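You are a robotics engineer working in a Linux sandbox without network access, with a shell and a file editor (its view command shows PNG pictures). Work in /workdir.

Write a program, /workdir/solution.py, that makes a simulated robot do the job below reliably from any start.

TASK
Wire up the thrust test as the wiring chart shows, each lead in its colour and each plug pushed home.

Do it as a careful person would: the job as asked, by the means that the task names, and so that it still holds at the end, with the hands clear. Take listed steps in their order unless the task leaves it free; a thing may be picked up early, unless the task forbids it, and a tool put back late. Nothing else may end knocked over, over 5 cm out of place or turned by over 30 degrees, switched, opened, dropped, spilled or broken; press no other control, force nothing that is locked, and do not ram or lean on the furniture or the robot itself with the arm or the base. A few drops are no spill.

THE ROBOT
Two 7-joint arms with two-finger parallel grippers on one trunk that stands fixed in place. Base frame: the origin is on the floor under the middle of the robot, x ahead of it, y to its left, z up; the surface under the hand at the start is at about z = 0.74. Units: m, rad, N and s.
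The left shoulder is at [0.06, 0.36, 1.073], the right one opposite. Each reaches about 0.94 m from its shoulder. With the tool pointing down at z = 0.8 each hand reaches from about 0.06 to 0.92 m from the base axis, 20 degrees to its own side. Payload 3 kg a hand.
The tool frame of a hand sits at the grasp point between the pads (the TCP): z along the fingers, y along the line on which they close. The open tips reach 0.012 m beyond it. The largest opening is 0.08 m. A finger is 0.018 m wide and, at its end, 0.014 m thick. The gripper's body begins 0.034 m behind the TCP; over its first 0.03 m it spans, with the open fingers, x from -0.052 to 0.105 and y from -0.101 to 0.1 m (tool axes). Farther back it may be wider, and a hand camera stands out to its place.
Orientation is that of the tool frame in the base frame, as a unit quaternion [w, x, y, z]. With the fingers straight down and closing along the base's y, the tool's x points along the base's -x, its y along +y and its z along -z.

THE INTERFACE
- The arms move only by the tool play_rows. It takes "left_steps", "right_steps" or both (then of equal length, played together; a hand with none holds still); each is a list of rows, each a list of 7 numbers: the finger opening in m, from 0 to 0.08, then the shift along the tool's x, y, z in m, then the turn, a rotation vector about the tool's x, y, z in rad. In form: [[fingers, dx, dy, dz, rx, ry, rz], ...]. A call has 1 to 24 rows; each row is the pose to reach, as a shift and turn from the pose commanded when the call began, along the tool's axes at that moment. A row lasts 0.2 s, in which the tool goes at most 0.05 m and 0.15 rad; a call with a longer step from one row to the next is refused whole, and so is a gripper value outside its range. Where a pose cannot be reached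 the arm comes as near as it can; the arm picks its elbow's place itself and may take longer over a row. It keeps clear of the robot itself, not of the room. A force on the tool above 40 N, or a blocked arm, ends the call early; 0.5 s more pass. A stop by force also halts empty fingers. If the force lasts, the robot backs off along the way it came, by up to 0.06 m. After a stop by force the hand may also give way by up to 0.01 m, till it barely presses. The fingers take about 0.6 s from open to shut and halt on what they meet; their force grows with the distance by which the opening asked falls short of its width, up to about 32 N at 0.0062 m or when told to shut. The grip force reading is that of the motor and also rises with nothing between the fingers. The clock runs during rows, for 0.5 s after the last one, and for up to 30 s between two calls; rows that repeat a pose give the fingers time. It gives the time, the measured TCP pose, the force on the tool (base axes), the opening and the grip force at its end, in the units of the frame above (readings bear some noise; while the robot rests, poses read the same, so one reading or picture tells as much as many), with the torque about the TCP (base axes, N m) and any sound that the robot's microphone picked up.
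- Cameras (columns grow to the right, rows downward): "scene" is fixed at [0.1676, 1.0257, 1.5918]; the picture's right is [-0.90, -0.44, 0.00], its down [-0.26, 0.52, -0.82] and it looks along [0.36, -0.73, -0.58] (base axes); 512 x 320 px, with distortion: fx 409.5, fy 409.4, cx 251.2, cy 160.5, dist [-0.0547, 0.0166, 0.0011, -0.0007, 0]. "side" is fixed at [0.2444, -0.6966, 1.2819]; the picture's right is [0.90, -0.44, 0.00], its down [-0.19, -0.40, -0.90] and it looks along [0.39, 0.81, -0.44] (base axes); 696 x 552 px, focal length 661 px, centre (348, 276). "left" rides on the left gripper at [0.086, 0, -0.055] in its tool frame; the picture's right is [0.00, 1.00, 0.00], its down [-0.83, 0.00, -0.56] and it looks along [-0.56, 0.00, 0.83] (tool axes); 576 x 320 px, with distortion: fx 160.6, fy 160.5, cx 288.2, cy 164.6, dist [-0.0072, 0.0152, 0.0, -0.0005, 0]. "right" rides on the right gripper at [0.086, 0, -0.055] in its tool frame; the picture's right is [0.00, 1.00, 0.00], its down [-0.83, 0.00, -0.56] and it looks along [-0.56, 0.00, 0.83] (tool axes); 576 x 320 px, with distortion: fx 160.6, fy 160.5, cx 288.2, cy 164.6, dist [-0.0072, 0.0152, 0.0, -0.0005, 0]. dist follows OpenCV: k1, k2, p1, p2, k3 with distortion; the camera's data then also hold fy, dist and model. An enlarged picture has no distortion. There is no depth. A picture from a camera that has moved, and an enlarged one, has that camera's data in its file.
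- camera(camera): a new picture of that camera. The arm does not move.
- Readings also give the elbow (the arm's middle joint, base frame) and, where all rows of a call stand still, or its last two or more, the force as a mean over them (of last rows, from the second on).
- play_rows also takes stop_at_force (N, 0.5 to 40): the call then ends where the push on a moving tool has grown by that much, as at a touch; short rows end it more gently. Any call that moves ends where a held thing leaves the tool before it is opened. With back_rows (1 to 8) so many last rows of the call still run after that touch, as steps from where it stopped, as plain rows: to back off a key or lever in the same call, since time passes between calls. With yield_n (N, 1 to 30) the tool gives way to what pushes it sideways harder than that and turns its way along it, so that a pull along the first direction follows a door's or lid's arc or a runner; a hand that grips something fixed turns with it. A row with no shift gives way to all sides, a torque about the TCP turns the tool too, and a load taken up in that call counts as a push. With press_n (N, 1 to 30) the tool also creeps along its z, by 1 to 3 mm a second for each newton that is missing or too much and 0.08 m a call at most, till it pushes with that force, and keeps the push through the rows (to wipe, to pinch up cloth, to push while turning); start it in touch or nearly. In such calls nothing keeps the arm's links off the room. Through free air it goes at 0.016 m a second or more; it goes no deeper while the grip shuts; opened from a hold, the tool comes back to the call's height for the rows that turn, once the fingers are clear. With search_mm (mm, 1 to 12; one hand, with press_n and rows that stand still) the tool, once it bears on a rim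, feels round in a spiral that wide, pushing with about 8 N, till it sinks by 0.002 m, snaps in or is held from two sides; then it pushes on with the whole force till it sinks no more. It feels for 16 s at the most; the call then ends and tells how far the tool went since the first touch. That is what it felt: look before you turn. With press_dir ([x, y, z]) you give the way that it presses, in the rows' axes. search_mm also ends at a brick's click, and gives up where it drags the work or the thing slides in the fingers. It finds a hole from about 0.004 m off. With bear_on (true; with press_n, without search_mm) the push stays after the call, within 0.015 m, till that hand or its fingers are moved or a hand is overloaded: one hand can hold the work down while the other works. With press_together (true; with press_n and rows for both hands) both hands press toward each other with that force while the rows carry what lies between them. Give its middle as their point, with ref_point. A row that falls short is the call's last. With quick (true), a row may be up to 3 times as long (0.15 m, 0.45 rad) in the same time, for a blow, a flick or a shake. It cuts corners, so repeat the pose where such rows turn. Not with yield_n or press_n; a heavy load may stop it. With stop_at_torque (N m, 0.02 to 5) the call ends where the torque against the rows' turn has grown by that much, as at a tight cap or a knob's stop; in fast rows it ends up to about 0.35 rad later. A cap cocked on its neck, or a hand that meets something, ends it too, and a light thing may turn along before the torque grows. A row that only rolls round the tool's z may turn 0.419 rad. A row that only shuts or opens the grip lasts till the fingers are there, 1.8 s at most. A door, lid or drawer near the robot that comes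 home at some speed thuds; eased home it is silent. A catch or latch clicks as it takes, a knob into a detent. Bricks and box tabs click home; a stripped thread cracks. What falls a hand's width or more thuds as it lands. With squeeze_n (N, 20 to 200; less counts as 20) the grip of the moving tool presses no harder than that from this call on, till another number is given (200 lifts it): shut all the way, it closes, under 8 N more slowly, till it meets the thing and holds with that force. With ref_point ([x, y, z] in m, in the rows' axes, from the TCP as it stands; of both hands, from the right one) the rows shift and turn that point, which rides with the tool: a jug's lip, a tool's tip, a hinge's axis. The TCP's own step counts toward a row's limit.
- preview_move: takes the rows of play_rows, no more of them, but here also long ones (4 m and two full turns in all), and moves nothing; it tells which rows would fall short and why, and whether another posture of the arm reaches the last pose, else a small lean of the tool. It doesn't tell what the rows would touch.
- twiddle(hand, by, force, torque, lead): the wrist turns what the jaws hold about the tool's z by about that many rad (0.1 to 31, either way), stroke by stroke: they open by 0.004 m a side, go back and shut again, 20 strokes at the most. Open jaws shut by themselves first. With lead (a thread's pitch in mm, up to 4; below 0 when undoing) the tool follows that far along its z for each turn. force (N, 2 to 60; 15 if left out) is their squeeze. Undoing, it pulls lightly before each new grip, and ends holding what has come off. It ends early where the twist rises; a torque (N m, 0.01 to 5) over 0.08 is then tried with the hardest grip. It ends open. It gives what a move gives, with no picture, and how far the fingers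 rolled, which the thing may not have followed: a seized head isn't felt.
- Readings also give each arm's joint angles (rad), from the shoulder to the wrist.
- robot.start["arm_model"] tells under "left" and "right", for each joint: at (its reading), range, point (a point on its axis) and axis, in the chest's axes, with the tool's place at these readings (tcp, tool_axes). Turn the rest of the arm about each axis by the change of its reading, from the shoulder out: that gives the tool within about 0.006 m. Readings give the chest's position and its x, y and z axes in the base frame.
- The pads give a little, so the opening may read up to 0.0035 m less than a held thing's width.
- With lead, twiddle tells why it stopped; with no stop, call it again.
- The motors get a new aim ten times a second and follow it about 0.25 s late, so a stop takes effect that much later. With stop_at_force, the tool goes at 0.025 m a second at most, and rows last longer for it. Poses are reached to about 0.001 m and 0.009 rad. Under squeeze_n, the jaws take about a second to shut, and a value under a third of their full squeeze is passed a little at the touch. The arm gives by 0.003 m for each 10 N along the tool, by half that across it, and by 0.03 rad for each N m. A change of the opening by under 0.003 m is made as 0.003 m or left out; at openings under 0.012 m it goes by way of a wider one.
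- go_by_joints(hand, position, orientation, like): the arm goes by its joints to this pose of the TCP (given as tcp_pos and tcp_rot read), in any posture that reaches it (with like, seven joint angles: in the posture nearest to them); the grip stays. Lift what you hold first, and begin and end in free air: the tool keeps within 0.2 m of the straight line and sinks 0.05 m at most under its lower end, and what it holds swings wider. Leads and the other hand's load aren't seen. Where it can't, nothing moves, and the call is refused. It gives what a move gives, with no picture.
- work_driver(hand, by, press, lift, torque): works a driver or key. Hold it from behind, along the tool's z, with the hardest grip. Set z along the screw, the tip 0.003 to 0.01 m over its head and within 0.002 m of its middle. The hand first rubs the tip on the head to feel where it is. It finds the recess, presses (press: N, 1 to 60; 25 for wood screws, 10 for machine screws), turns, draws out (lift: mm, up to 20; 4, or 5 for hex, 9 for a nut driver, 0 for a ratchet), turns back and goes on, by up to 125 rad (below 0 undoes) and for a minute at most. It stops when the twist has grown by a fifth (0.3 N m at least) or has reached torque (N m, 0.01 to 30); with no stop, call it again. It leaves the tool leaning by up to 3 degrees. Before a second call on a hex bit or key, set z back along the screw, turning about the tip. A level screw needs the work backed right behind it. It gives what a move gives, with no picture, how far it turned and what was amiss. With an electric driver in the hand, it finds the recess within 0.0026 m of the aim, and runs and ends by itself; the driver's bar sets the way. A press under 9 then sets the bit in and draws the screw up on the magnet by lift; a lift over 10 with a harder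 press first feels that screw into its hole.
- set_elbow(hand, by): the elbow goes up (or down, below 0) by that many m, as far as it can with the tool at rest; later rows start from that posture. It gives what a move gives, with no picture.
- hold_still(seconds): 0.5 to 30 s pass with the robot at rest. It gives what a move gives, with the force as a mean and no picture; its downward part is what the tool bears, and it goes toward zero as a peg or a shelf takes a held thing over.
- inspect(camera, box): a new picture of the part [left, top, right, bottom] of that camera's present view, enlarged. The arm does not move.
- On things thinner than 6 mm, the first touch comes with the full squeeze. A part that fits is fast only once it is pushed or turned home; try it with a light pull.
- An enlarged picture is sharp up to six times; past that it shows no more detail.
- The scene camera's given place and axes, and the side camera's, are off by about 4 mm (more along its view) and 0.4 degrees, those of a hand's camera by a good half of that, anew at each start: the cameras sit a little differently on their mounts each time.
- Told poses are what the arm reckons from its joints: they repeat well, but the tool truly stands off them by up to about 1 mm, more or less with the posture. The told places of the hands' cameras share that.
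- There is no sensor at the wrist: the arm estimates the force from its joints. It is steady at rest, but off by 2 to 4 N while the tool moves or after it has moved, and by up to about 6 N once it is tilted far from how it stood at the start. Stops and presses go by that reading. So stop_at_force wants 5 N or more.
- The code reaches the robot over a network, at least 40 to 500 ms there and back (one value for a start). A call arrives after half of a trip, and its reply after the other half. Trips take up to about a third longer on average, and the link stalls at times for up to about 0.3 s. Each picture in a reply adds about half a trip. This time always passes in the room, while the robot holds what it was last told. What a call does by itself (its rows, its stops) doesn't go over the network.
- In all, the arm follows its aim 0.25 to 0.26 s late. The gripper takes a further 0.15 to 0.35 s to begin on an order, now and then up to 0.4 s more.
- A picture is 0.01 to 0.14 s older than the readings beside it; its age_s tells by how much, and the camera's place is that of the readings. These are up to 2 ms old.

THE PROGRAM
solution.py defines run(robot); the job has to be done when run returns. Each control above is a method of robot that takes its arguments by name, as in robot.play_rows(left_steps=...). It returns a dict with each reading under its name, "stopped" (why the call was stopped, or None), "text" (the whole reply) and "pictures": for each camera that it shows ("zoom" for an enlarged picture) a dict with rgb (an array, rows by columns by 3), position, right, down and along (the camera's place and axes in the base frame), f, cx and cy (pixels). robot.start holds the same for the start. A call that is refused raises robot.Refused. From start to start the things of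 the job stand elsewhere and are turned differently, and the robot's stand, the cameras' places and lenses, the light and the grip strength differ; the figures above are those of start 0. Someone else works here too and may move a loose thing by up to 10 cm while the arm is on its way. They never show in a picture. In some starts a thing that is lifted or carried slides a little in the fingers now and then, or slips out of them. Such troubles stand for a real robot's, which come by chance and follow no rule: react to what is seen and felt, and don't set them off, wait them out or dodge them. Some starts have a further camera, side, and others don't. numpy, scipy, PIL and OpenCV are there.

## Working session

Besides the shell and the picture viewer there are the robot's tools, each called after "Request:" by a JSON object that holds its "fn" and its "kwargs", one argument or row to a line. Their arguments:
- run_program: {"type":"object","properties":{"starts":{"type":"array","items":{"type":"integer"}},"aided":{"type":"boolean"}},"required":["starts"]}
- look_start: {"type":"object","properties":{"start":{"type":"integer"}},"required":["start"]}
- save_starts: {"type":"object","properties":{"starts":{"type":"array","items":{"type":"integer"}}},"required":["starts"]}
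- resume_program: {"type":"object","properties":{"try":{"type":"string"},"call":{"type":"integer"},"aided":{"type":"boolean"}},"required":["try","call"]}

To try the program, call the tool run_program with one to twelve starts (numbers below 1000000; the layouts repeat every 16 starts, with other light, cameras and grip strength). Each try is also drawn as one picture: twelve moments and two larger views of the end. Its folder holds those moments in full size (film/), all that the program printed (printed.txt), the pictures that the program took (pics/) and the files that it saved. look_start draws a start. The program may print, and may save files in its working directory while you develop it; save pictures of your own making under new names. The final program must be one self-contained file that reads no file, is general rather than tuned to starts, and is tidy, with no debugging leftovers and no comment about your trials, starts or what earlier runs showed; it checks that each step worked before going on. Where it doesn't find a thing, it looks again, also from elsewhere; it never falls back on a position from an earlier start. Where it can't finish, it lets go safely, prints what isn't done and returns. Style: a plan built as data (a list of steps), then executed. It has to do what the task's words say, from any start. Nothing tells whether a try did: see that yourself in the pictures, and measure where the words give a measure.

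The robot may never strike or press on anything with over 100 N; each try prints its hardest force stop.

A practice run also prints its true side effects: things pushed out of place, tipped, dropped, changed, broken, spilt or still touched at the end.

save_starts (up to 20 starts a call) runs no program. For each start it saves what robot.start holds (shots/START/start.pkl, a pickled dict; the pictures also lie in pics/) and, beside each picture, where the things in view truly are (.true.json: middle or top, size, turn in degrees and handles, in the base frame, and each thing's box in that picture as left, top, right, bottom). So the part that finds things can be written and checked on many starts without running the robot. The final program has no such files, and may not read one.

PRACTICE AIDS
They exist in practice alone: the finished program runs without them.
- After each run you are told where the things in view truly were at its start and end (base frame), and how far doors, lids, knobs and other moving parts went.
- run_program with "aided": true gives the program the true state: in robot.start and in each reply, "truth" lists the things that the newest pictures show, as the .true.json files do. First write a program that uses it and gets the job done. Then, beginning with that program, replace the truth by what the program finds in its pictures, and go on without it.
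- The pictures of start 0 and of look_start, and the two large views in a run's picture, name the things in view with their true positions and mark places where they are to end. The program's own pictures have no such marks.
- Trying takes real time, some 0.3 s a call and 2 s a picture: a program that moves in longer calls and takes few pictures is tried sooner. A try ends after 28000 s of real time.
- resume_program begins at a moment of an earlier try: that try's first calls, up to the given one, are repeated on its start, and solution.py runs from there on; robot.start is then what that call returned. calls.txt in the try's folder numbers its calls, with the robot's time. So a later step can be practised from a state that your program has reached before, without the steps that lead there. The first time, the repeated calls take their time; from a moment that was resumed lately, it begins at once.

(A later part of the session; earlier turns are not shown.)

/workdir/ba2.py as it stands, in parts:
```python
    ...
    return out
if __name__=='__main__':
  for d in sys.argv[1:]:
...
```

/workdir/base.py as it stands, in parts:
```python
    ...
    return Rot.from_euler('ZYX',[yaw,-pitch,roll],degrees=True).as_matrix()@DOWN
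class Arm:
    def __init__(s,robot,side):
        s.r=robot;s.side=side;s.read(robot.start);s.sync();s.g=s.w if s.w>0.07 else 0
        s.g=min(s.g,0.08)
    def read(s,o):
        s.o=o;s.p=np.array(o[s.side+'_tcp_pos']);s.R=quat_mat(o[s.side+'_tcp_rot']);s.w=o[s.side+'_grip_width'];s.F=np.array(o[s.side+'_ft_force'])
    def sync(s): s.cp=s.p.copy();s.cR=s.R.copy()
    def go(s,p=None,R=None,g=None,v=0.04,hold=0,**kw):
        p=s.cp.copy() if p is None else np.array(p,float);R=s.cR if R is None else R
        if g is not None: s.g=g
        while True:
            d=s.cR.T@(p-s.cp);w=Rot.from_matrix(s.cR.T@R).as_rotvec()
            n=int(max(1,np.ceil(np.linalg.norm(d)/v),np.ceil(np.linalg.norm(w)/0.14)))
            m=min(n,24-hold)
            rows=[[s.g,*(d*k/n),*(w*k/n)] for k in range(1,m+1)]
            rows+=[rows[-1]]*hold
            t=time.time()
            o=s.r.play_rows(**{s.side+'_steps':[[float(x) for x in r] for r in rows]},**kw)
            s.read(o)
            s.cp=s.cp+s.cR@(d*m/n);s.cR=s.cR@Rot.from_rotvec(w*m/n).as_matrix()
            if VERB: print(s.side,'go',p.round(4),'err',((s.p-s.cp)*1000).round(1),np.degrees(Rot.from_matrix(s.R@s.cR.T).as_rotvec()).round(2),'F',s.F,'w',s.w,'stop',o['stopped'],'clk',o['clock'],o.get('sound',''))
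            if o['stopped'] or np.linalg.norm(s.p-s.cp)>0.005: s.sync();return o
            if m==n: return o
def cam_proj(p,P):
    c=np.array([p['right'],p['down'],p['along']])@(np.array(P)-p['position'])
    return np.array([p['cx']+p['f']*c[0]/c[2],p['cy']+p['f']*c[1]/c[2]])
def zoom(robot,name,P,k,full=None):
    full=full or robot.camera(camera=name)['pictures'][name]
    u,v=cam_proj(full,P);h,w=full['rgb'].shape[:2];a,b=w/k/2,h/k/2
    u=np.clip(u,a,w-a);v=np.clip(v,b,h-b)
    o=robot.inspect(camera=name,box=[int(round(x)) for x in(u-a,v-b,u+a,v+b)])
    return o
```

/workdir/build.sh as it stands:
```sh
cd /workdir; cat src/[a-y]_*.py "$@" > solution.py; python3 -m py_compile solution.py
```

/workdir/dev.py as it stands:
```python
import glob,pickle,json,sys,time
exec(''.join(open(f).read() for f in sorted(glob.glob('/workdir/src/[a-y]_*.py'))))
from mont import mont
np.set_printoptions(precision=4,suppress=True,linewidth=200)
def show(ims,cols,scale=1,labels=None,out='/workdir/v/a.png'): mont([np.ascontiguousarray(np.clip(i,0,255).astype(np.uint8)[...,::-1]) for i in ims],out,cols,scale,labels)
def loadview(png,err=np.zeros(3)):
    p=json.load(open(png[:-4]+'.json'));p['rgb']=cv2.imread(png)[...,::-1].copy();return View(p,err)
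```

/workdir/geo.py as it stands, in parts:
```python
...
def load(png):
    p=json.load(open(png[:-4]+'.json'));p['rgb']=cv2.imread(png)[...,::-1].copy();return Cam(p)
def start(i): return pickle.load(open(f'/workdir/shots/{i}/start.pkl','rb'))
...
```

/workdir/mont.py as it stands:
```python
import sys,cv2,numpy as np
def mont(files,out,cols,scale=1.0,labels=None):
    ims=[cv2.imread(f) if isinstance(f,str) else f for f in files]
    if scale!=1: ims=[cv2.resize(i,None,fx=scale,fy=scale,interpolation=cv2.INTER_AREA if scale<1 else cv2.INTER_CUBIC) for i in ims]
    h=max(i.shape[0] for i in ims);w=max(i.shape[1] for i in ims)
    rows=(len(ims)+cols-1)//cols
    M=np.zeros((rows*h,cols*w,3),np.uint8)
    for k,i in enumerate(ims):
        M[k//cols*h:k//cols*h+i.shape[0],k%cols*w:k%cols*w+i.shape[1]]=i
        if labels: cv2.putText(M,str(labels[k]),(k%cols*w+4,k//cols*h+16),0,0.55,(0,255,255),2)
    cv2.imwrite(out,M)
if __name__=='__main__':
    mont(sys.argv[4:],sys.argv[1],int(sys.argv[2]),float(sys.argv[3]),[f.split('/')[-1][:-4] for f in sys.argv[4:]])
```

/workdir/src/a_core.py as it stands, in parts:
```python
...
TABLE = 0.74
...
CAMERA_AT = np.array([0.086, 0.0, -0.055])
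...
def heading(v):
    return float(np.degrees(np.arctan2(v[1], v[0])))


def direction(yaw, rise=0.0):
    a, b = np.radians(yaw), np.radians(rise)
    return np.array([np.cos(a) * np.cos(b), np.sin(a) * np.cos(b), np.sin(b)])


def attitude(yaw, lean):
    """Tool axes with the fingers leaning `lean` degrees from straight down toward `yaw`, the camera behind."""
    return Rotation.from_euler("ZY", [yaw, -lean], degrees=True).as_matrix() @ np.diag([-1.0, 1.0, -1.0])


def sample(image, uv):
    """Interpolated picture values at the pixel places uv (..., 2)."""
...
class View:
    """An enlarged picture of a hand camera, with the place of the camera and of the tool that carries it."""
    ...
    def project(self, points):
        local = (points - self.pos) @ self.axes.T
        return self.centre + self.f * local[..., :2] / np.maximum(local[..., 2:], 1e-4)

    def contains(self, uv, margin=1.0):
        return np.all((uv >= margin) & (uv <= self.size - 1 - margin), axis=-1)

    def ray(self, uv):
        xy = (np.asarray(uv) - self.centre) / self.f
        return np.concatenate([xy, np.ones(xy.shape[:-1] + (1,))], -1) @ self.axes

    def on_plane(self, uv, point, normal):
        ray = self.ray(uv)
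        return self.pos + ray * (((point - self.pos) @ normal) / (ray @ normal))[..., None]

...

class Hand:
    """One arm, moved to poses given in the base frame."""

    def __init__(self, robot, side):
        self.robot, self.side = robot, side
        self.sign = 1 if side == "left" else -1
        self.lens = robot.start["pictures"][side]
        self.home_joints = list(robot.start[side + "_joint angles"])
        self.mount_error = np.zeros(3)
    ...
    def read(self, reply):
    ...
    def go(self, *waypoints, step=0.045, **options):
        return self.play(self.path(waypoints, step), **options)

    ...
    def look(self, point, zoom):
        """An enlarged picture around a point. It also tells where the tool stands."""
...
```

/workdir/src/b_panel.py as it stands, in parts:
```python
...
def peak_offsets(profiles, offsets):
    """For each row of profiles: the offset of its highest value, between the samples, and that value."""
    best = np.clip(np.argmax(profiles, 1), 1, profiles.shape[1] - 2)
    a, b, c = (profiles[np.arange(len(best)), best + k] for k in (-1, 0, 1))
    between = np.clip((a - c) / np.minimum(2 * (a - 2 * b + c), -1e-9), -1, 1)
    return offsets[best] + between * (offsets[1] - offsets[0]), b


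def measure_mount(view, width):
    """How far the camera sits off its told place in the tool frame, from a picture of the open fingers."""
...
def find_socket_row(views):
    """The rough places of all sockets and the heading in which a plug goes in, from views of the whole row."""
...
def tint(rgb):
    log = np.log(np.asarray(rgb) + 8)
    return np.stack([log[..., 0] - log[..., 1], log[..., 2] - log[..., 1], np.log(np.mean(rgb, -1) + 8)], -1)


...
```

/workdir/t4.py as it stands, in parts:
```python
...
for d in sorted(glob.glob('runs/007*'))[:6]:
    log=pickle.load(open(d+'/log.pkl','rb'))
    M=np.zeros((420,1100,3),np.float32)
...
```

View /workdir/v/a.png

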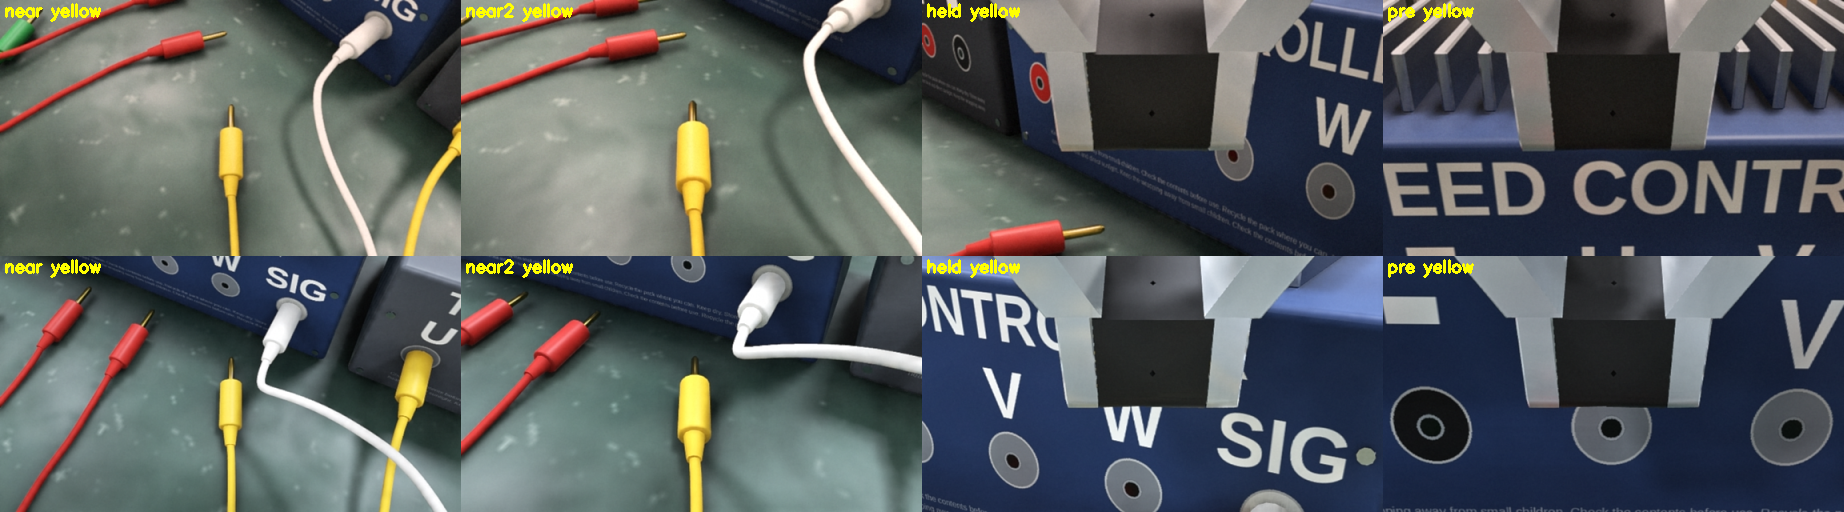

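```bash
cd /workdir; cat > t5.py <<'E'
from dev import *
def ramp(x,a,b): return np.clip((x-a)/(b-a),0,1)
def white_ref(v,w):
    pts=np.array([(0.0094,sg*(w/2+0.0116),z) for sg in(1,-1) for z in np.linspace(-0.005,0.005,9)])@v.tool_rot.T+v.tool_pos
    return tint(sample(v.rgb,v.project(pts)).mean(0))
def feats(v,ref):
    t=tint(cv2.GaussianBlur(v.rgb,(0,0),0.7))-ref*[1,1,0]
    small=cv2.resize(t,None,fx=0.25,fy=0.25,interpolation=cv2.INTER_AREA)
    k=int(0.045*v.f/(v.pos[2]-TABLE)/4)|1
    bg=np.stack([ndimage.median_filter(small[...,c],k) for c in range(3)],-1)
    return t,cv2.resize(bg,t.shape[1::-1])
if __name__=='__main__':
  ims=[]
  for d,pick in (('runs/008_start0',7),('runs/008_start3',8),('runs/007_start1',None),('runs/007_start21',None),('runs/007_start63',None)):
    log=pickle.load(open(d+'/log.pkl','rb'))
    if pick is None: log=[dict(side=s,tag=t,width=w,pic=p) for s,t,w,p in log]
    ref={};err={}
    for l in log:
        if l['tag']=='finger':
            err[l['side']]=measure_mount(View(l['pic'],np.zeros(3)),l['width']);ref[l['side']]=white_ref(View(l['pic'],err[l['side']]),l['width'])
    l=[l for l in log if l['tag'].startswith('over')][pick-3] if pick else [l for l in log if l['tag']=='table'][6]
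    v=View(l['pic'],err[l['side']]);t,bg=feats(v,ref[l['side']]);e=t-bg
    g=lambda a:np.repeat(a[...,None],3,2)
    ims+=[i[::-1,::-1] for i in(v.rgb,g(128+128*e[...,2]),g(128+(t[...,0]+t[...,1])/2*600))]
  show(ims,3,1)
E
python3 t5.py
```

```text
(no output)
```

View /workdir/v/a.png

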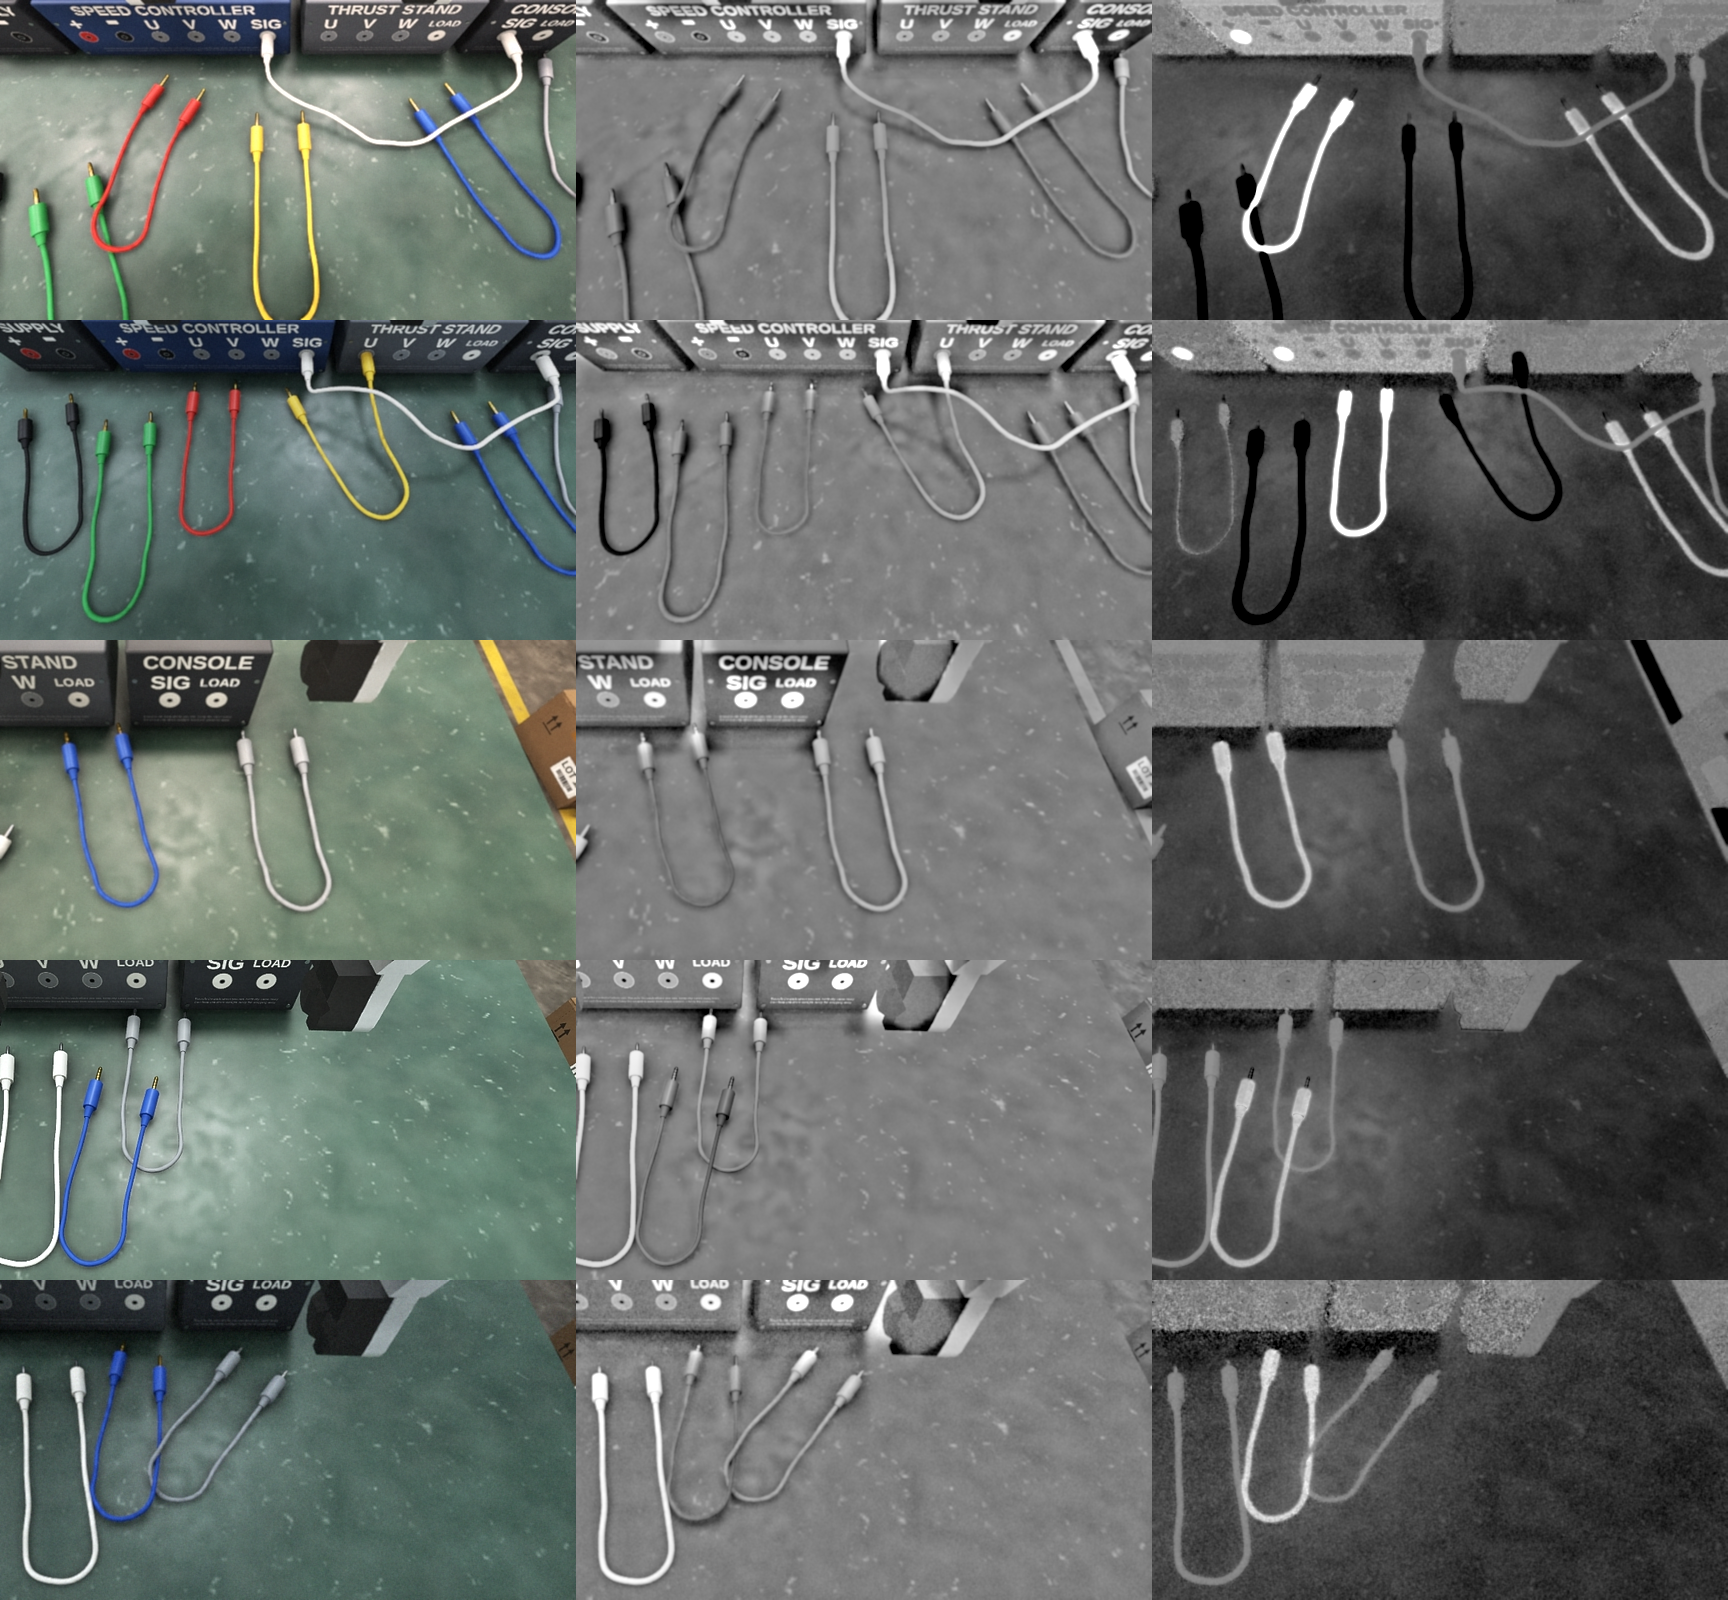

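```bash
cd /workdir; python3 - <<'E'
from dev import *
ims=[];labs=[]
for r in ('0','3'):
    log=pickle.load(open('runs/008_start%s/log.pkl'%r,'rb'))
    L=[l for l in log if l['tag'].split()[0] in('held','pre') and l['tag'].split()[1] in('black','white')]
    ims+=[l['pic']['rgb'][::-1,::-1][:,88:-88] for l in L];labs+=[r+l['tag'] for l in L]
show(ims,4,1.1,labs)
E
```

```text
(no output)
```

View /workdir/v/a.png

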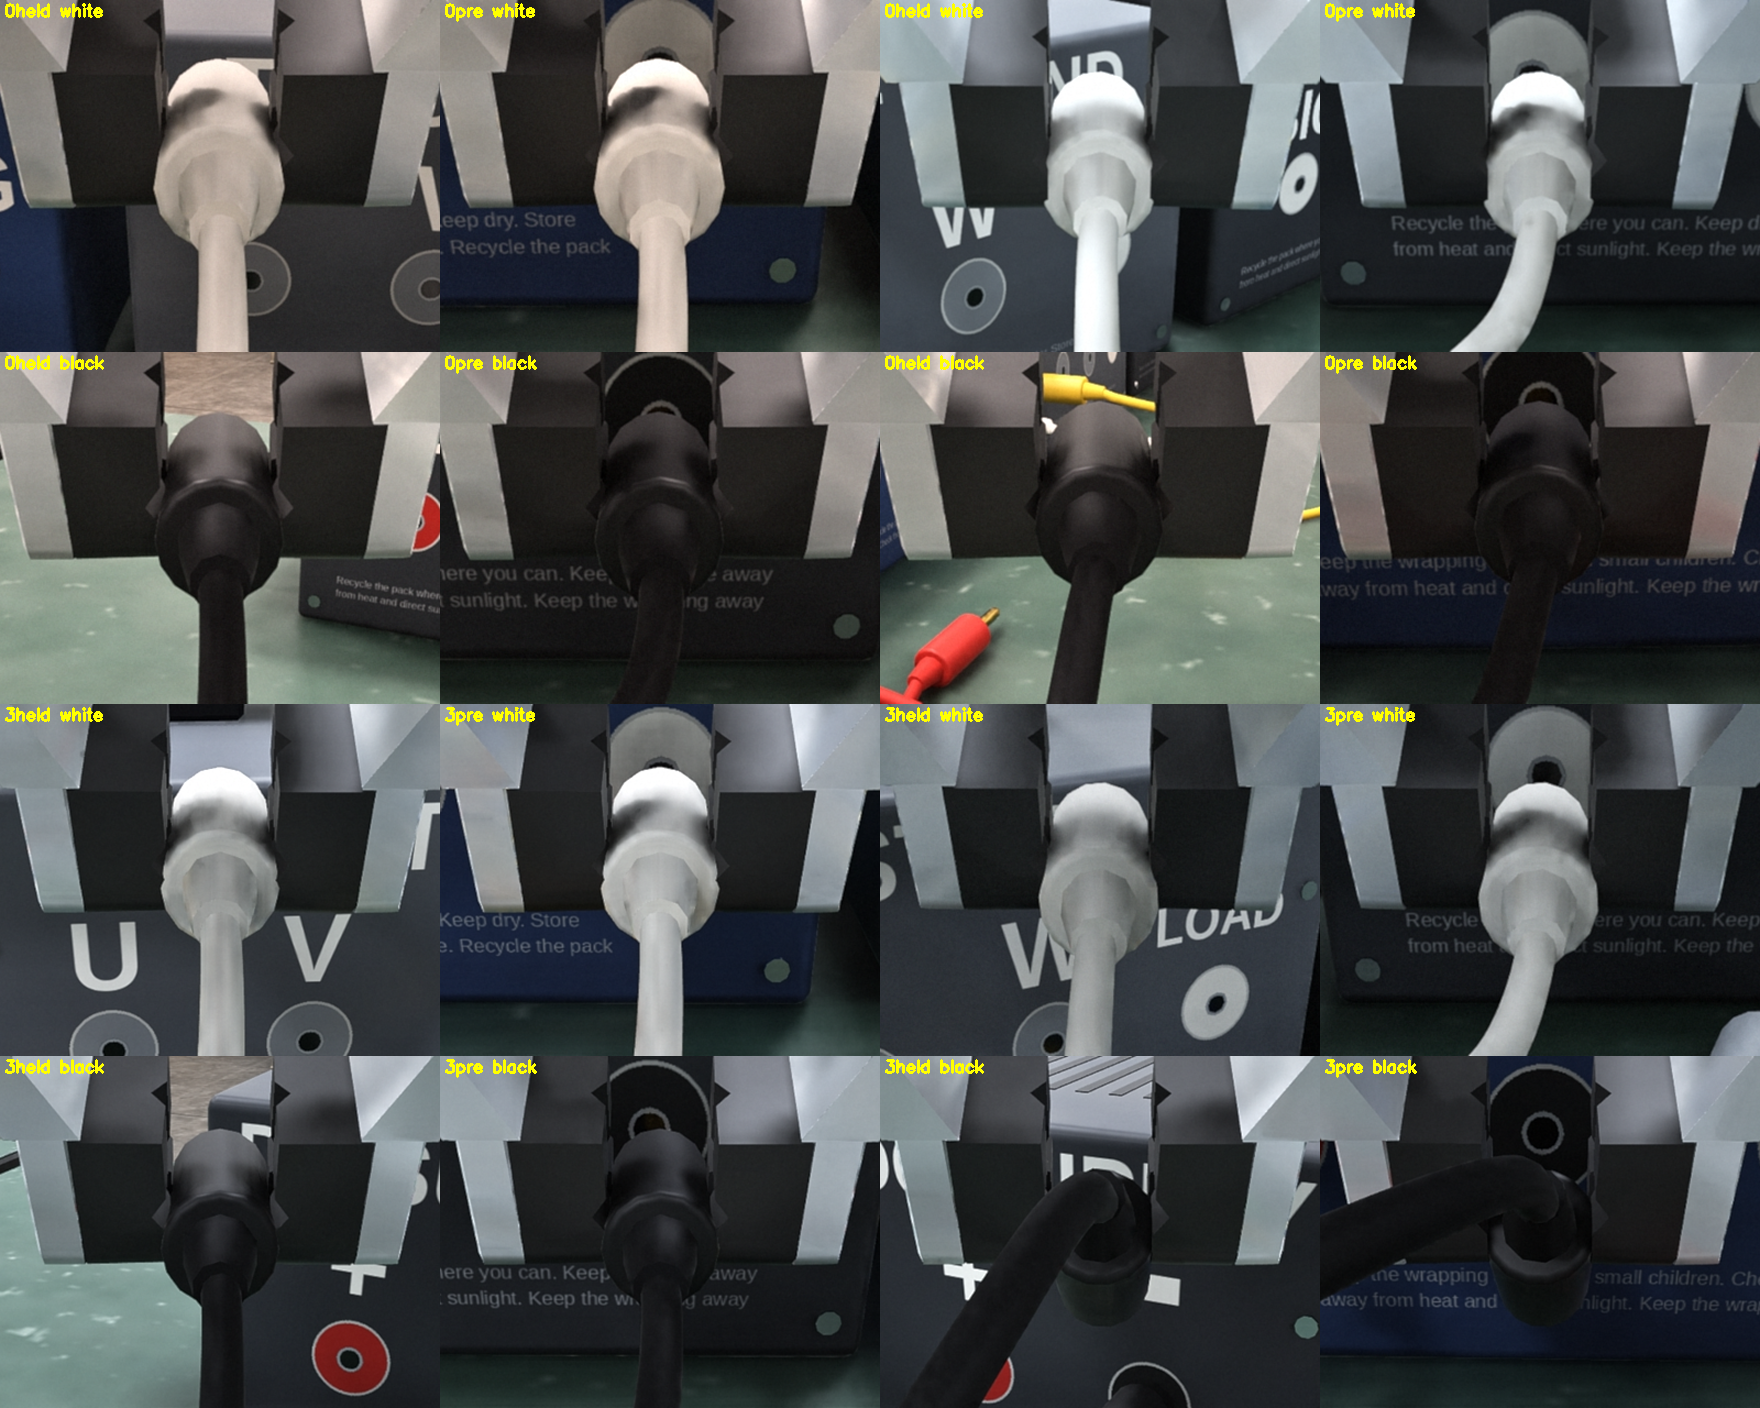

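```bash
cd /workdir; python3 - <<'E'
import re
s=open('src/a_core.py').read()
arm='''class Arm:
    """The joints of one arm: which poses it reaches with its elbow up, and with what angles."""

    def __init__(self, start, side):
        model = start["arm_model"][side]
        chest, origin = np.array(start["chest axes"]), np.array(start["chest position"])
        self.rest, self.limits = np.array(model["at"]), np.array(model["range"]).T + [[0.06], [-0.06]]
        self.points, self.axes = np.array(model["point"]) @ chest + origin, np.array(model["axis"]) @ chest
        self.tcp, self.rot = np.array(model["tcp"]) @ chest + origin, (np.array(model["tool_axes"]) @ chest).T
        self.limits[0, 3] = 0.55

    def pose(self, joints):
        """The tool's place and axes, and how they follow each joint."""
        turns = Rotation.from_rotvec(self.axes * (joints - self.rest)[:, None]).as_matrix()
        rot, shift, points, axes = np.eye(3), np.zeros(3), [], []
        for point, axis, turn in zip(self.points, self.axes, turns):
            points.append(rot @ point + shift)
            axes.append(rot @ axis)
            rot = rot @ turn
            shift = points[-1] - rot @ point
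        pos = rot @ self.tcp + shift
        return pos, rot @ self.rot, np.hstack([np.cross(axes, pos - points), 0.3 * np.array(axes)]).T

    def solve(self, pos, rot, joints=None):
        """Joint angles for a pose, starting from the given ones, or None where it is out of reach."""
        joints = self.rest if joints is None else joints
        for _ in range(40):
            at, axes, follows = self.pose(joints)
            error = np.r_[pos - at, 0.3 * Rotation.from_matrix(rot @ axes.T).as_rotvec()]
            if np.linalg.norm(error) < 0.0005:
                return joints
            follows = np.delete(follows, 2, 1)
            change = np.linalg.solve(follows.T @ follows + 1e-4 * np.eye(6), follows.T @ error)
            change *= min(1.0, 0.4 / np.abs(change).max())
            joints = np.clip(joints + np.insert(change, 2, -joints[2]), *self.limits)
        return None


class Hand:'''
s=s.replace('class Hand:',arm)
open('src/a_core.py','w').write(s)
E
cat > t6.py <<'E'
from dev import *
s=pickle.load(open('shots/0/start.pkl','rb'))
A=Arm(s,'left')
t=time.time()
print(A.solve(np.array([0.7,0.2,0.755]),attitude(0,20)),time.time()-t)
for name,x,z,lean in(('insert',0.79,0.789,20),('insert',0.74,0.789,20),('above',0.77,0.85,20)):
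    print(name,x,[round(y,2) for y in np.arange(-.3,.5,.02) if A.solve(np.array([x,y,z]),attitude(0,lean)) is not None][:1])
for x in(0.45,0.58,0.64,0.70):
  for lean in (0,20):
    print('pick',x,lean,[(yaw,([round(float(y),2) for y in np.arange(-.4,.5,.02) if A.solve(np.array([x,y,.755]),attitude(yaw,lean)) is not None] or [None])[0]) for yaw in(-170,-135,-90,-45,0,45,90,110)])
E
python3 t6.py
```

```text
[ 0.1915  0.7787  0.      1.9222 -0.5894  0.1172  0.7665] 0.002096891403198242
insert 0.79 [np.float64(-0.08)]
insert 0.74 [np.float64(-0.14)]
above 0.77 [np.float64(-0.12)]
pick 0.45 0 [(-170, -0.32), (-135, -0.32), (-90, -0.32), (-45, -0.32), (0, -0.32), (45, -0.32), (90, 0.18), (110, 0.34)]
pick 0.45 20 [(-170, -0.3), (-135, -0.34), (-90, -0.38), (-45, -0.38), (0, -0.36), (45, None), (90, None), (110, None)]
pick 0.58 0 [(-170, -0.24), (-135, -0.24), (-90, -0.24), (-45, -0.24), (0, -0.24), (45, -0.24), (90, 0.12), (110, 0.32)]
pick 0.58 20 [(-170, -0.18), (-135, -0.24), (-90, -0.3), (-45, -0.3), (0, -0.28), (45, -0.22), (90, None), (110, None)]
pick 0.64 0 [(-170, -0.18), (-135, -0.18), (-90, -0.18), (-45, -0.18), (0, -0.18), (45, -0.18), (90, 0.1), (110, 0.32)]
pick 0.64 20 [(-170, -0.1), (-135, -0.16), (-90, -0.24), (-45, -0.26), (0, -0.24), (45, -0.18), (90, None), (110, None)]
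pick 0.7 0 [(-170, -0.1), (-135, -0.1), (-90, -0.1), (-45, -0.1), (0, -0.1), (45, -0.1), (90, 0.06), (110, 0.3)]
pick 0.7 20 [(-170, 0.0), (-135, -0.08), (-90, -0.16), (-45, -0.2), (0, -0.18), (45, -0.12), (90, 0.42), (110, None)]
```

```bash
cd /workdir; cat > src/c_leads.py <<'E'
# ---------------------------------------------------------------- the leads

PIN, BODY, SLEEVE = 0.018, 0.028, 0.010
BODY_RADIUS, CABLE_RADIUS = 0.0065, 0.002
LYING = TABLE + BODY_RADIUS

# Leads are told from the table by their tint; white and grey share one, and differ by brightness.
LEAD_TINTS = {"red": (0.97, -0.09), "yellow": (0.13, -0.88), "green": (-0.73, -0.54), "blue": (-0.36, 0.66)}
KINDS = [*LEAD_TINTS, "black", "pale"]


def kind_of(colour):
    return colour if colour in KINDS else "pale"


def ramp(value, low, high):
    return np.clip((value - low) / (high - low), 0, 1)


def finger_white(view, width):
    """The tint that this camera gives to something neutral: the light backs of its fingers."""
    backs = np.array([(0.0094, sign * (width / 2 + 0.0116), z) for sign in (1, -1) for z in np.linspace(-0.005, 0.005, 9)])
    return tint(sample(view.rgb, view.project(backs @ view.tool_rot.T + view.tool_pos)).mean(0))


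def finger_mask(view, width):
    """The pixels that the hand's own fingers may cover."""
    mask = np.zeros(view.rgb.shape[:2], np.uint8)
    for sign in (1, -1):
        for levels in ([(0.008, 0.0095, 0.0145), (-0.007, 0.0095, 0.0145)], [(-0.007, 0.0095, 0.0145), (-0.034, 0.012, 0.03)]):
            corners = np.array([(x, sign * (width / 2 + y), z) for z, half, thick in levels
                                for x in (-half, half) for y in (0.0, thick)])
            uv = view.project(corners @ view.tool_rot.T + view.tool_pos)
            cv2.fillConvexPoly(mask, cv2.convexHull(np.int32(np.round(uv))), 1)
    return cv2.dilate(mask, np.ones((5, 5))) > 0


class Sight:
    """A view of the table, sorted into the kinds of lead that its pixels show."""

    def __init__(self, view, hand, bench):
        self.view = view
        pixels = np.stack(np.meshgrid(*map(np.arange, view.size)), -1)
        self.unseen = (bench.gap(view.on_plane(pixels, Z * TABLE, Z)) < 0.003) | (view.ray(pixels)[..., 2] > -0.05)
        self.unseen |= finger_mask(view, hand.width)
        tints = tint(cv2.GaussianBlur(view.rgb, (0, 0), 0.7)) - hand.white * [1, 1, 0]
        table = self.table_behind(tints)
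        change = tints - table
        self.brightness = tints[..., 2] - np.percentile(table[..., 2][~self.unseen], 30)
        self.masks = {}
        for kind, aim in LEAD_TINTS.items():
            toward = aim - table[..., :2]
            size = np.sum(toward ** 2, -1)
            share = np.sum(change[..., :2] * toward, -1) / size
            aside = np.abs(change[..., 0] * toward[..., 1] - change[..., 1] * toward[..., 0]) / size
            self.masks[kind] = ramp(share, 0.3, 0.55) * ramp(aside / np.maximum(share, 0.1), 0.5, 0.3)
        plain = ramp(np.linalg.norm(tints[..., :2], axis=-1), 0.26, 0.18)
        neutral = change[..., :2].sum(-1) / np.maximum(-table[..., :2].sum(-1), 0.1)
        self.masks["black"] = plain * ramp(neutral, 0.15, 0.45) * ramp(-change[..., 2], 0.15, 0.45)
        self.masks["pale"] = plain * ramp(neutral, 0.3, 0.65) * ramp(change[..., 2], -0.1, 0.15)
        self.masks = {kind: np.float32(mask * ~self.unseen) for kind, mask in self.masks.items()}

    def table_behind(self, tints):
        """The tint of the bare table around each pixel."""
        step = max(2, int(0.005 * self.view.f / (self.view.pos[2] - TABLE)))
        nearest = ndimage.distance_transform_edt(self.unseen[::step, ::step], return_distances=False, return_indices=True)
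        small = cv2.blur(tints, (3, 3))[::step, ::step][tuple(nearest)]
        return cv2.resize(ndimage.median_filter(small, (11, 11, 1)), tuple(self.view.size))

    def covered(self, kind):
        """Where a lead of this kind could lie without showing."""
        others = sum(mask for other, mask in self.masks.items() if other != kind)
        return np.maximum(cv2.dilate(np.minimum(others, 1), np.ones((3, 3))), self.unseen)


@dataclass
class Plug:
    """The middle of the face that the pin stands on, and the way the pin points."""
    shoulder: np.ndarray
    axis: np.ndarray

    def behind(self, length):
        return self.shoulder - self.axis * length

    @property
    def middle(self):
        return self.behind(BODY / 2)


def outline(view, shoulder, axis):
    """Pixels on the outline of plugs' bodies and sleeves (..., n, 2), with the outward normals."""
    shoulder, axis = shoulder[..., None, :], axis[..., None, :]
    to_eye = view.pos - shoulder
    ahead = np.sum(to_eye * axis, -1, keepdims=True)
    near = to_eye - ahead * axis
    distance = np.linalg.norm(near, axis=-1, keepdims=True)
    near = near / distance
    side = np.cross(axis, near)
    edge = np.arccos(np.minimum(BODY_RADIUS / distance, 1))
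    points, tangents = [], []
    back = np.r_[np.linspace(0.002, BODY - 0.002, 7), BODY + SLEEVE * np.array([0.3, 0.55, 0.8])][:, None]
    radius = np.where(back < BODY, BODY_RADIUS - 0.0001, 0.0042 - 0.12 * (back - BODY))
    for sign in (1, -1):
        points.append(shoulder - axis * back + radius * (near * np.cos(edge) + sign * side * np.sin(edge)))
        tangents.append(axis + 0 * back)
    for end, faces_eye in ((0.0, ahead > 0), (BODY, ahead < -BODY)):
        shares = np.linspace(-0.85, 0.85, 10)[:, None]
        angle = np.where(faces_eye, np.pi + shares * (np.pi - edge), shares * edge)
        points.append(shoulder - axis * end + (BODY_RADIUS - 0.0002) * (near * np.cos(angle) + side * np.sin(angle)))
        tangents.append(side * np.cos(angle) - near * np.sin(angle))
    points, tangents = np.concatenate(points, -2), np.concatenate(tangents, -2)
    uv = view.project(points)
    normals = (view.project(points + 1e-4 * tangents) - uv)[..., ::-1] * [1, -1]
    outward = np.sign(np.sum(normals * (uv - view.project(shoulder - axis * BODY / 2)), -1, keepdims=True))
    return uv, normals * outward / np.maximum(np.linalg.norm(normals, axis=-1, keepdims=True), 1e-9)


def fit_outline(pictures, model, guess, leeway, reach):
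    """Moves a plug model onto the edges of masks, given as (view, mask, covered).

    Gives the model's numbers and the share of its outline that was found. `leeway` tells how far each number
    may stray from the guess, and `reach` how far edges are sought, in metres."""
    numbers = np.array(guess, float)
    for within in (reach, reach / 2, 0.0012):
        edges = []
        for view, mask, covered in pictures:
            shoulder, axis = model(numbers)
            uv, normals = outline(view, shoulder, axis)
            scale = view.f / ((shoulder - view.pos) @ view.axes[2])
            offsets = np.linspace(-1, 1, 25) * max(within * scale, 2.0)
            half = max(1.5, 0.0007 * scale)
            line = uv[:, None] + offsets[:, None] * normals[:, None]
            inner, outer = line - half * normals[:, None], line + half * normals[:, None]
            drop = sample(mask, inner) - sample(mask, outer) + 0.5 * (
                sample(mask, (line + inner) / 2) - sample(mask, (line + outer) / 2))
            offset, strength = peak_offsets(drop - 0.1 * (offsets / offsets[-1]) ** 2, offsets)
            found = uv + offset[:, None] * normals
            clear = (sample(covered, found + half * normals) < 0.5) & view.contains(found, 2)
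            edges.append((view, found, normals, ramp(strength, 0.4, 0.9) * clear, scale))

        def misfit(p):
            return np.concatenate([np.sum((outline(view, *model(p))[0] - found) * normals, 1) * weight / max(0.4, 0.0002 * scale)
                                   for view, found, normals, weight, scale in edges] + [(p - guess) / leeway])

        fit = least_squares(misfit, numbers, x_scale=leeway, loss="soft_l1", max_nfev=12)
        numbers = fit.x
    weights = np.concatenate([weight for _, _, _, weight, _ in edges])
    return numbers, float(np.mean((weights > 0.3) & (np.abs(fit.fun[:len(weights)]) < 2.5 * weights)))


def fit_plug(sights, kind, plug):
    """A plug on the table, refined in several sights, and the share of its outline that they show."""
    def model(p):
        axis = direction(p[3], p[4])
        return p[:3] + axis * BODY / 2, axis

    guess = [*plug.middle, heading(plug.axis), np.degrees(np.arcsin(plug.axis[2]))]
    pictures = [(sight.view, sight.masks[kind], sight.covered(kind)) for sight in sights]
    numbers, share = fit_outline(pictures, model, guess, np.array([0.005, 0.005, 0.003, 10, 5]), 0.003)
    return Plug(*model(numbers)), share


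class Survey:
    """What three sights from above agree on: maps of where leads of each kind lie, and how high."""
    RES = 0.0015
    LEVELS = TABLE + 0.0025 + 0.004 * np.arange(16)

    def __init__(self, sights, centre, size):
        self.sights = sights
        self.origin = np.asarray(centre[:2]) - np.asarray(size) / 2
        self.shape = tuple(int(length / self.RES) for length in size)
        self.seen = np.min([self.lift(sight, np.float32(~sight.unseen), self.LEVELS[:1])[0] for sight in sights], 0) > 0.5
        self.volumes, self.maps, self.heights = {}, {}, {}
        for kind in KINDS:
            shown = np.array([self.lift(sight, cv2.GaussianBlur(sight.masks[kind], (0, 0), 0.7), self.LEVELS) for sight in sights])
            hidden = np.array([self.lift(sight, sight.covered(kind), self.LEVELS, 1.0) for sight in sights])
            second = shown.sum(0) - shown.max(0) - shown.min(0)
            volume = self.volumes[kind] = np.sqrt(np.maximum(shown, 0.45 * hidden).min(0) * second)
            self.maps[kind] = volume.max(0)
            around = ndimage.uniform_filter(volume, (1, 3, 3)) - 0.004 * np.arange(len(volume))[:, None, None]
            self.heights[kind] = np.float32(self.LEVELS[around.argmax(0)])

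    def lift(self, sight, image, levels, outside=0.0):
        """An image as it would lie at each of these heights; rows go along x and columns along y."""
        view, layers = sight.view, []
        lens = np.array([[view.f, 0, view.centre[0]], [0, view.f, view.centre[1]], [0, 0, 1]]) @ view.axes
        for z in levels:
            to_pixels = lens @ np.stack([Y * self.RES, X * self.RES, np.r_[self.origin, z] - view.pos], 1)
            layers.append(cv2.warpPerspective(image, to_pixels, self.shape[::-1], borderValue=outside,
                                              flags=cv2.INTER_LINEAR | cv2.WARP_INVERSE_MAP))
        return np.array(layers)

    def cells(self, points):
        return ((np.asarray(points)[..., :2] - self.origin) / self.RES)[..., ::-1]

    def read(self, image, points, outside=0.0):
        cells = self.cells(points)
        inside = np.all((cells >= 0) & (cells < np.array(self.shape[::-1]) - 1), -1)
        return np.where(inside, sample(np.float32(image), cells), outside)

    def plugs(self, kind):
        """All plugs of a kind, the clearest first."""
        reach = int(0.038 / self.RES)
        x, y = np.mgrid[-reach:reach + 1, -reach:reach + 1] * self.RES
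        yaws, levels = np.arange(0, 360, 10), [1, 3, 5, 7, 9]
        scores = []
        for yaw in yaws:
            along, aside = (x * d[0] + y * d[1] for d in (direction(yaw), direction(yaw + 90)))
            aside, end = np.abs(aside), BODY / 2
            parts = [(1.0, (np.abs(along) < end - 0.001) & (aside > 0.0025) & (aside < 0.0055)),
                     (0.3, (np.abs(along) < end - 0.001) & (aside < 0.0025)),
                     (0.3, (along < -end - 0.001) & (along > -end - SLEEVE - 0.005) & (aside < 0.0025)),
                     (-0.4, (np.abs(along) < end) & (aside > 0.009) & (aside < 0.012)),
                     (-0.5, (along > end + 0.004) & (along < end + 0.012) & (aside > 0.003) & (aside < 0.007)),
                     (-0.2, (along > end + PIN + 0.001) & (along < end + PIN + 0.006) & (aside < 0.004)),
                     (-0.3, (along < -end - 0.004) & (along > -end - 0.012) & (aside > 0.0055) & (aside < 0.009))]
            template = np.float32(sum(weight * part / part.sum() for weight, part in parts))
            scores.append([cv2.filter2D(self.volumes[kind][k], -1, template) for k in levels])
        scores = np.array(scores) - 0.02 * np.arange(len(levels))[:, None, None]
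        best, found = scores.max((0, 1)), []
        for _ in range(8):
            i, j = np.unravel_index(np.argmax(best), best.shape)
            if best[i, j] < 0.7:
                break
            best[max(i - 6, 0):i + 7, max(j - 6, 0):j + 7] = 0
            turn, level = np.unravel_index(np.argmax(scores[:, :, i, j]), scores.shape[:2])
            middle, axis = np.r_[self.origin + np.array([i, j]) * self.RES, self.LEVELS[levels[level]]], direction(yaws[turn])
            plug, share = fit_plug(self.sights, kind, Plug(middle + axis * BODY / 2, axis))
            if share > 0.3 and all(np.linalg.norm(plug.middle - other.middle) > 0.011 for other in found):
                found.append(plug)
        return found

    def trace(self, kind, plug, ends):
        """Points along the cable that leaves a plug, up to one of the given cable ends or as far as it shows."""
        stride = 0.004
        shown = cv2.GaussianBlur(self.maps[kind], (0, 0), 0.8)
        hidden = np.max([self.maps[other] for other in KINDS if other != kind], 0)
        gain = np.maximum(shown - 0.35, -0.35 + 0.3 * cv2.dilate(hidden, np.ones((5, 5))))
        paths = plug.behind(BODY + SLEEVE)[None, None, :2]
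        yaws, totals, best = np.array([heading(-plug.axis)]), np.zeros(1), (0.0, paths[0])
        turns = np.array([-30, -20, -11, -4, 0, 4, 11, 20, 30])
        for count in range(95):
            new_yaws = (yaws[:, None] + turns).ravel()
            parents = np.repeat(np.arange(len(yaws)), len(turns))
            points = paths[parents, -1] + stride * direction(new_yaws)[:2].T
            again = np.linalg.norm(paths[parents, :-4] - points[:, None], axis=-1).min(1, initial=1.0) < 0.004
            new_totals = (totals[parents] + np.where(again, -0.1, self.read(gain, points, -0.35))
                          - np.tile(0.25 * (turns / 30) ** 2, len(yaws)))
            order = np.argsort(-new_totals)
            _, first = np.unique(np.c_[np.round(points[order] / 0.002), np.round(new_yaws[order] / 15)], axis=0, return_index=True)
            keep = order[np.sort(first)[:120]]
            paths = np.concatenate([paths[parents[keep]], points[keep, None]], 1)
            yaws, totals = new_yaws[keep], new_totals[keep]
            if totals[0] > best[0]:
                best = (totals[0], paths[0])
            if totals[0] < best[0] - 3 or count > 30 and any(np.linalg.norm(paths[0, -1] - end[:2]) < 0.005 for end in ends):
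                break
        return np.c_[best[1], ndimage.median_filter(self.read(self.heights[kind], best[1], TABLE), 5, mode="nearest")]

    def brightness(self, plug):
        """How much lighter than the table a plug's back is."""
        back = np.array([plug.behind(length) for length in np.linspace(0.004, BODY - 0.004, 6)]) + Z * BODY_RADIUS * 0.8
        return float(np.median([sample(np.float32(sight.brightness), sight.view.project(back)) for sight in self.sights]))


E
cat > src/d_bench.py <<'E'
# ---------------------------------------------------------------- the bench

@dataclass
class Bench:
    """The row of instruments: the sockets' places and the heading in which plugs go in."""
    sockets: np.ndarray
    yaw: float

    @property
    def inward(self):
        return direction(self.yaw)

    @property
    def leftward(self):
        return direction(self.yaw + 90)

    def gap(self, points):
        """How far in front of the instruments points lie."""
        return (self.sockets.mean(0) - points) @ self.inward

    def left(self, points):
        """How far left of the row's middle points lie."""
        return (points - self.sockets.mean(0)) @ self.leftward

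    def place(self, gap, left, z):
        return (self.sockets.mean(0) - self.inward * gap + self.leftward * left) * [1, 1, 0] + Z * z


E
cat > spy.py <<'E'

# ---- development logging
import pickle,time
class Spy:
    def __init__(s,r): s.r=r;s.start=r.start;s.Refused=r.Refused;s.truth=[];s.log=[];s.calls=[];s.tag='';s.last=r.start;s.n=0
    def __getattr__(s,n):
        f=getattr(s.r,n)
        def g(**k):
            s.n+=1
            o=f(**k)
            if 'clock' in o: s.last=o
            import sys
            fr=sys._getframe(1);st=[]
            while fr and len(st)<8:
                st.append(fr.f_code.co_name);fr=fr.f_back
            if n=='inspect':
                s.truth=o.get('truth',[])
                s.log.append(dict(n=s.n,tag=s.tag,stack=st,side=k['camera'],pic=o['pictures']['zoom'],truth=s.truth,width=s.last.get(k['camera']+'_grip_width')))
            else: s.calls.append(dict(n=s.n,name=n,stack=st,args=k,reply={a:b for a,b in o.items() if a not in('pictures','truth')}))
            return o
        return g
E
cat > exp3.py <<'E'
def park(h): h.go((h.pos*[1,1,0]+[0,0,max(h.pos[2],0.95)],None),([0.42,0.5*h.sign,1.05],attitude(0,0)))
def run(robot):
    spy=Spy(robot)
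    try: main(spy)
    finally: pickle.dump((spy.log,spy.calls,spy.extra),open('log.pkl','wb'))
def main(spy):
    L,R=Hand(spy,'left'),Hand(spy,'right');views=[]
    for h in (R,L):
        s=h.sign;h.arm=Arm(spy.start,h.side)
        if h is R: park(L)
        h.go(([0.58,0.22*s+0.04,1.0],attitude(0,-10)))
        spy.tag='finger';h.mount_error=measure_mount(h.look(h.pos,2.5),h.width)
        h.go(([0.55,0.2*s+0.05,0.92],attitude(0,25)))
        spy.tag='panel'
        for dy in (-0.11,0.11): views.append(h.look([0.79,h.pos[1]+dy,0.78],3))
        park(h)
    rough,yaw=find_socket_row(views);B=Bench(rough,yaw);spy.extra=B.__dict__
    for h,ys in ((L,(0.3,0.08)),(R,(-0.08,-0.3))):
        for y in ys:
            c=np.array([rough[0,0]-0.17,y,TABLE])
            for n,(dx,dy) in enumerate(((-0.04,0.08),(-0.15,0),(-0.04,-0.08))):
                cam=c+[dx,dy,0.33];rot=attitude(0,np.degrees(np.arctan2(-dx,0.33))-18);pos=cam-rot@CAMERA_AT
                if n==0:
                    q=h.arm.solve(pos,rot);x_,y_,z_,w_=Rotation.from_matrix(rot).as_quat()
                    if q is not None:
                        h.read(spy.go_by_joints(hand=h.side,position=list(pos),orientation=[w_,x_,y_,z_],like=list(q)));h.pos,h.rot=pos,rot
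                    else: h.go((pos,rot))
                else: h.go((pos,rot))
                spy.tag='survey %.2f'%y;h.look(c,1.8)
        park(h)
E
bash build.sh spy.py exp3.py
```

```text
(no output)
```

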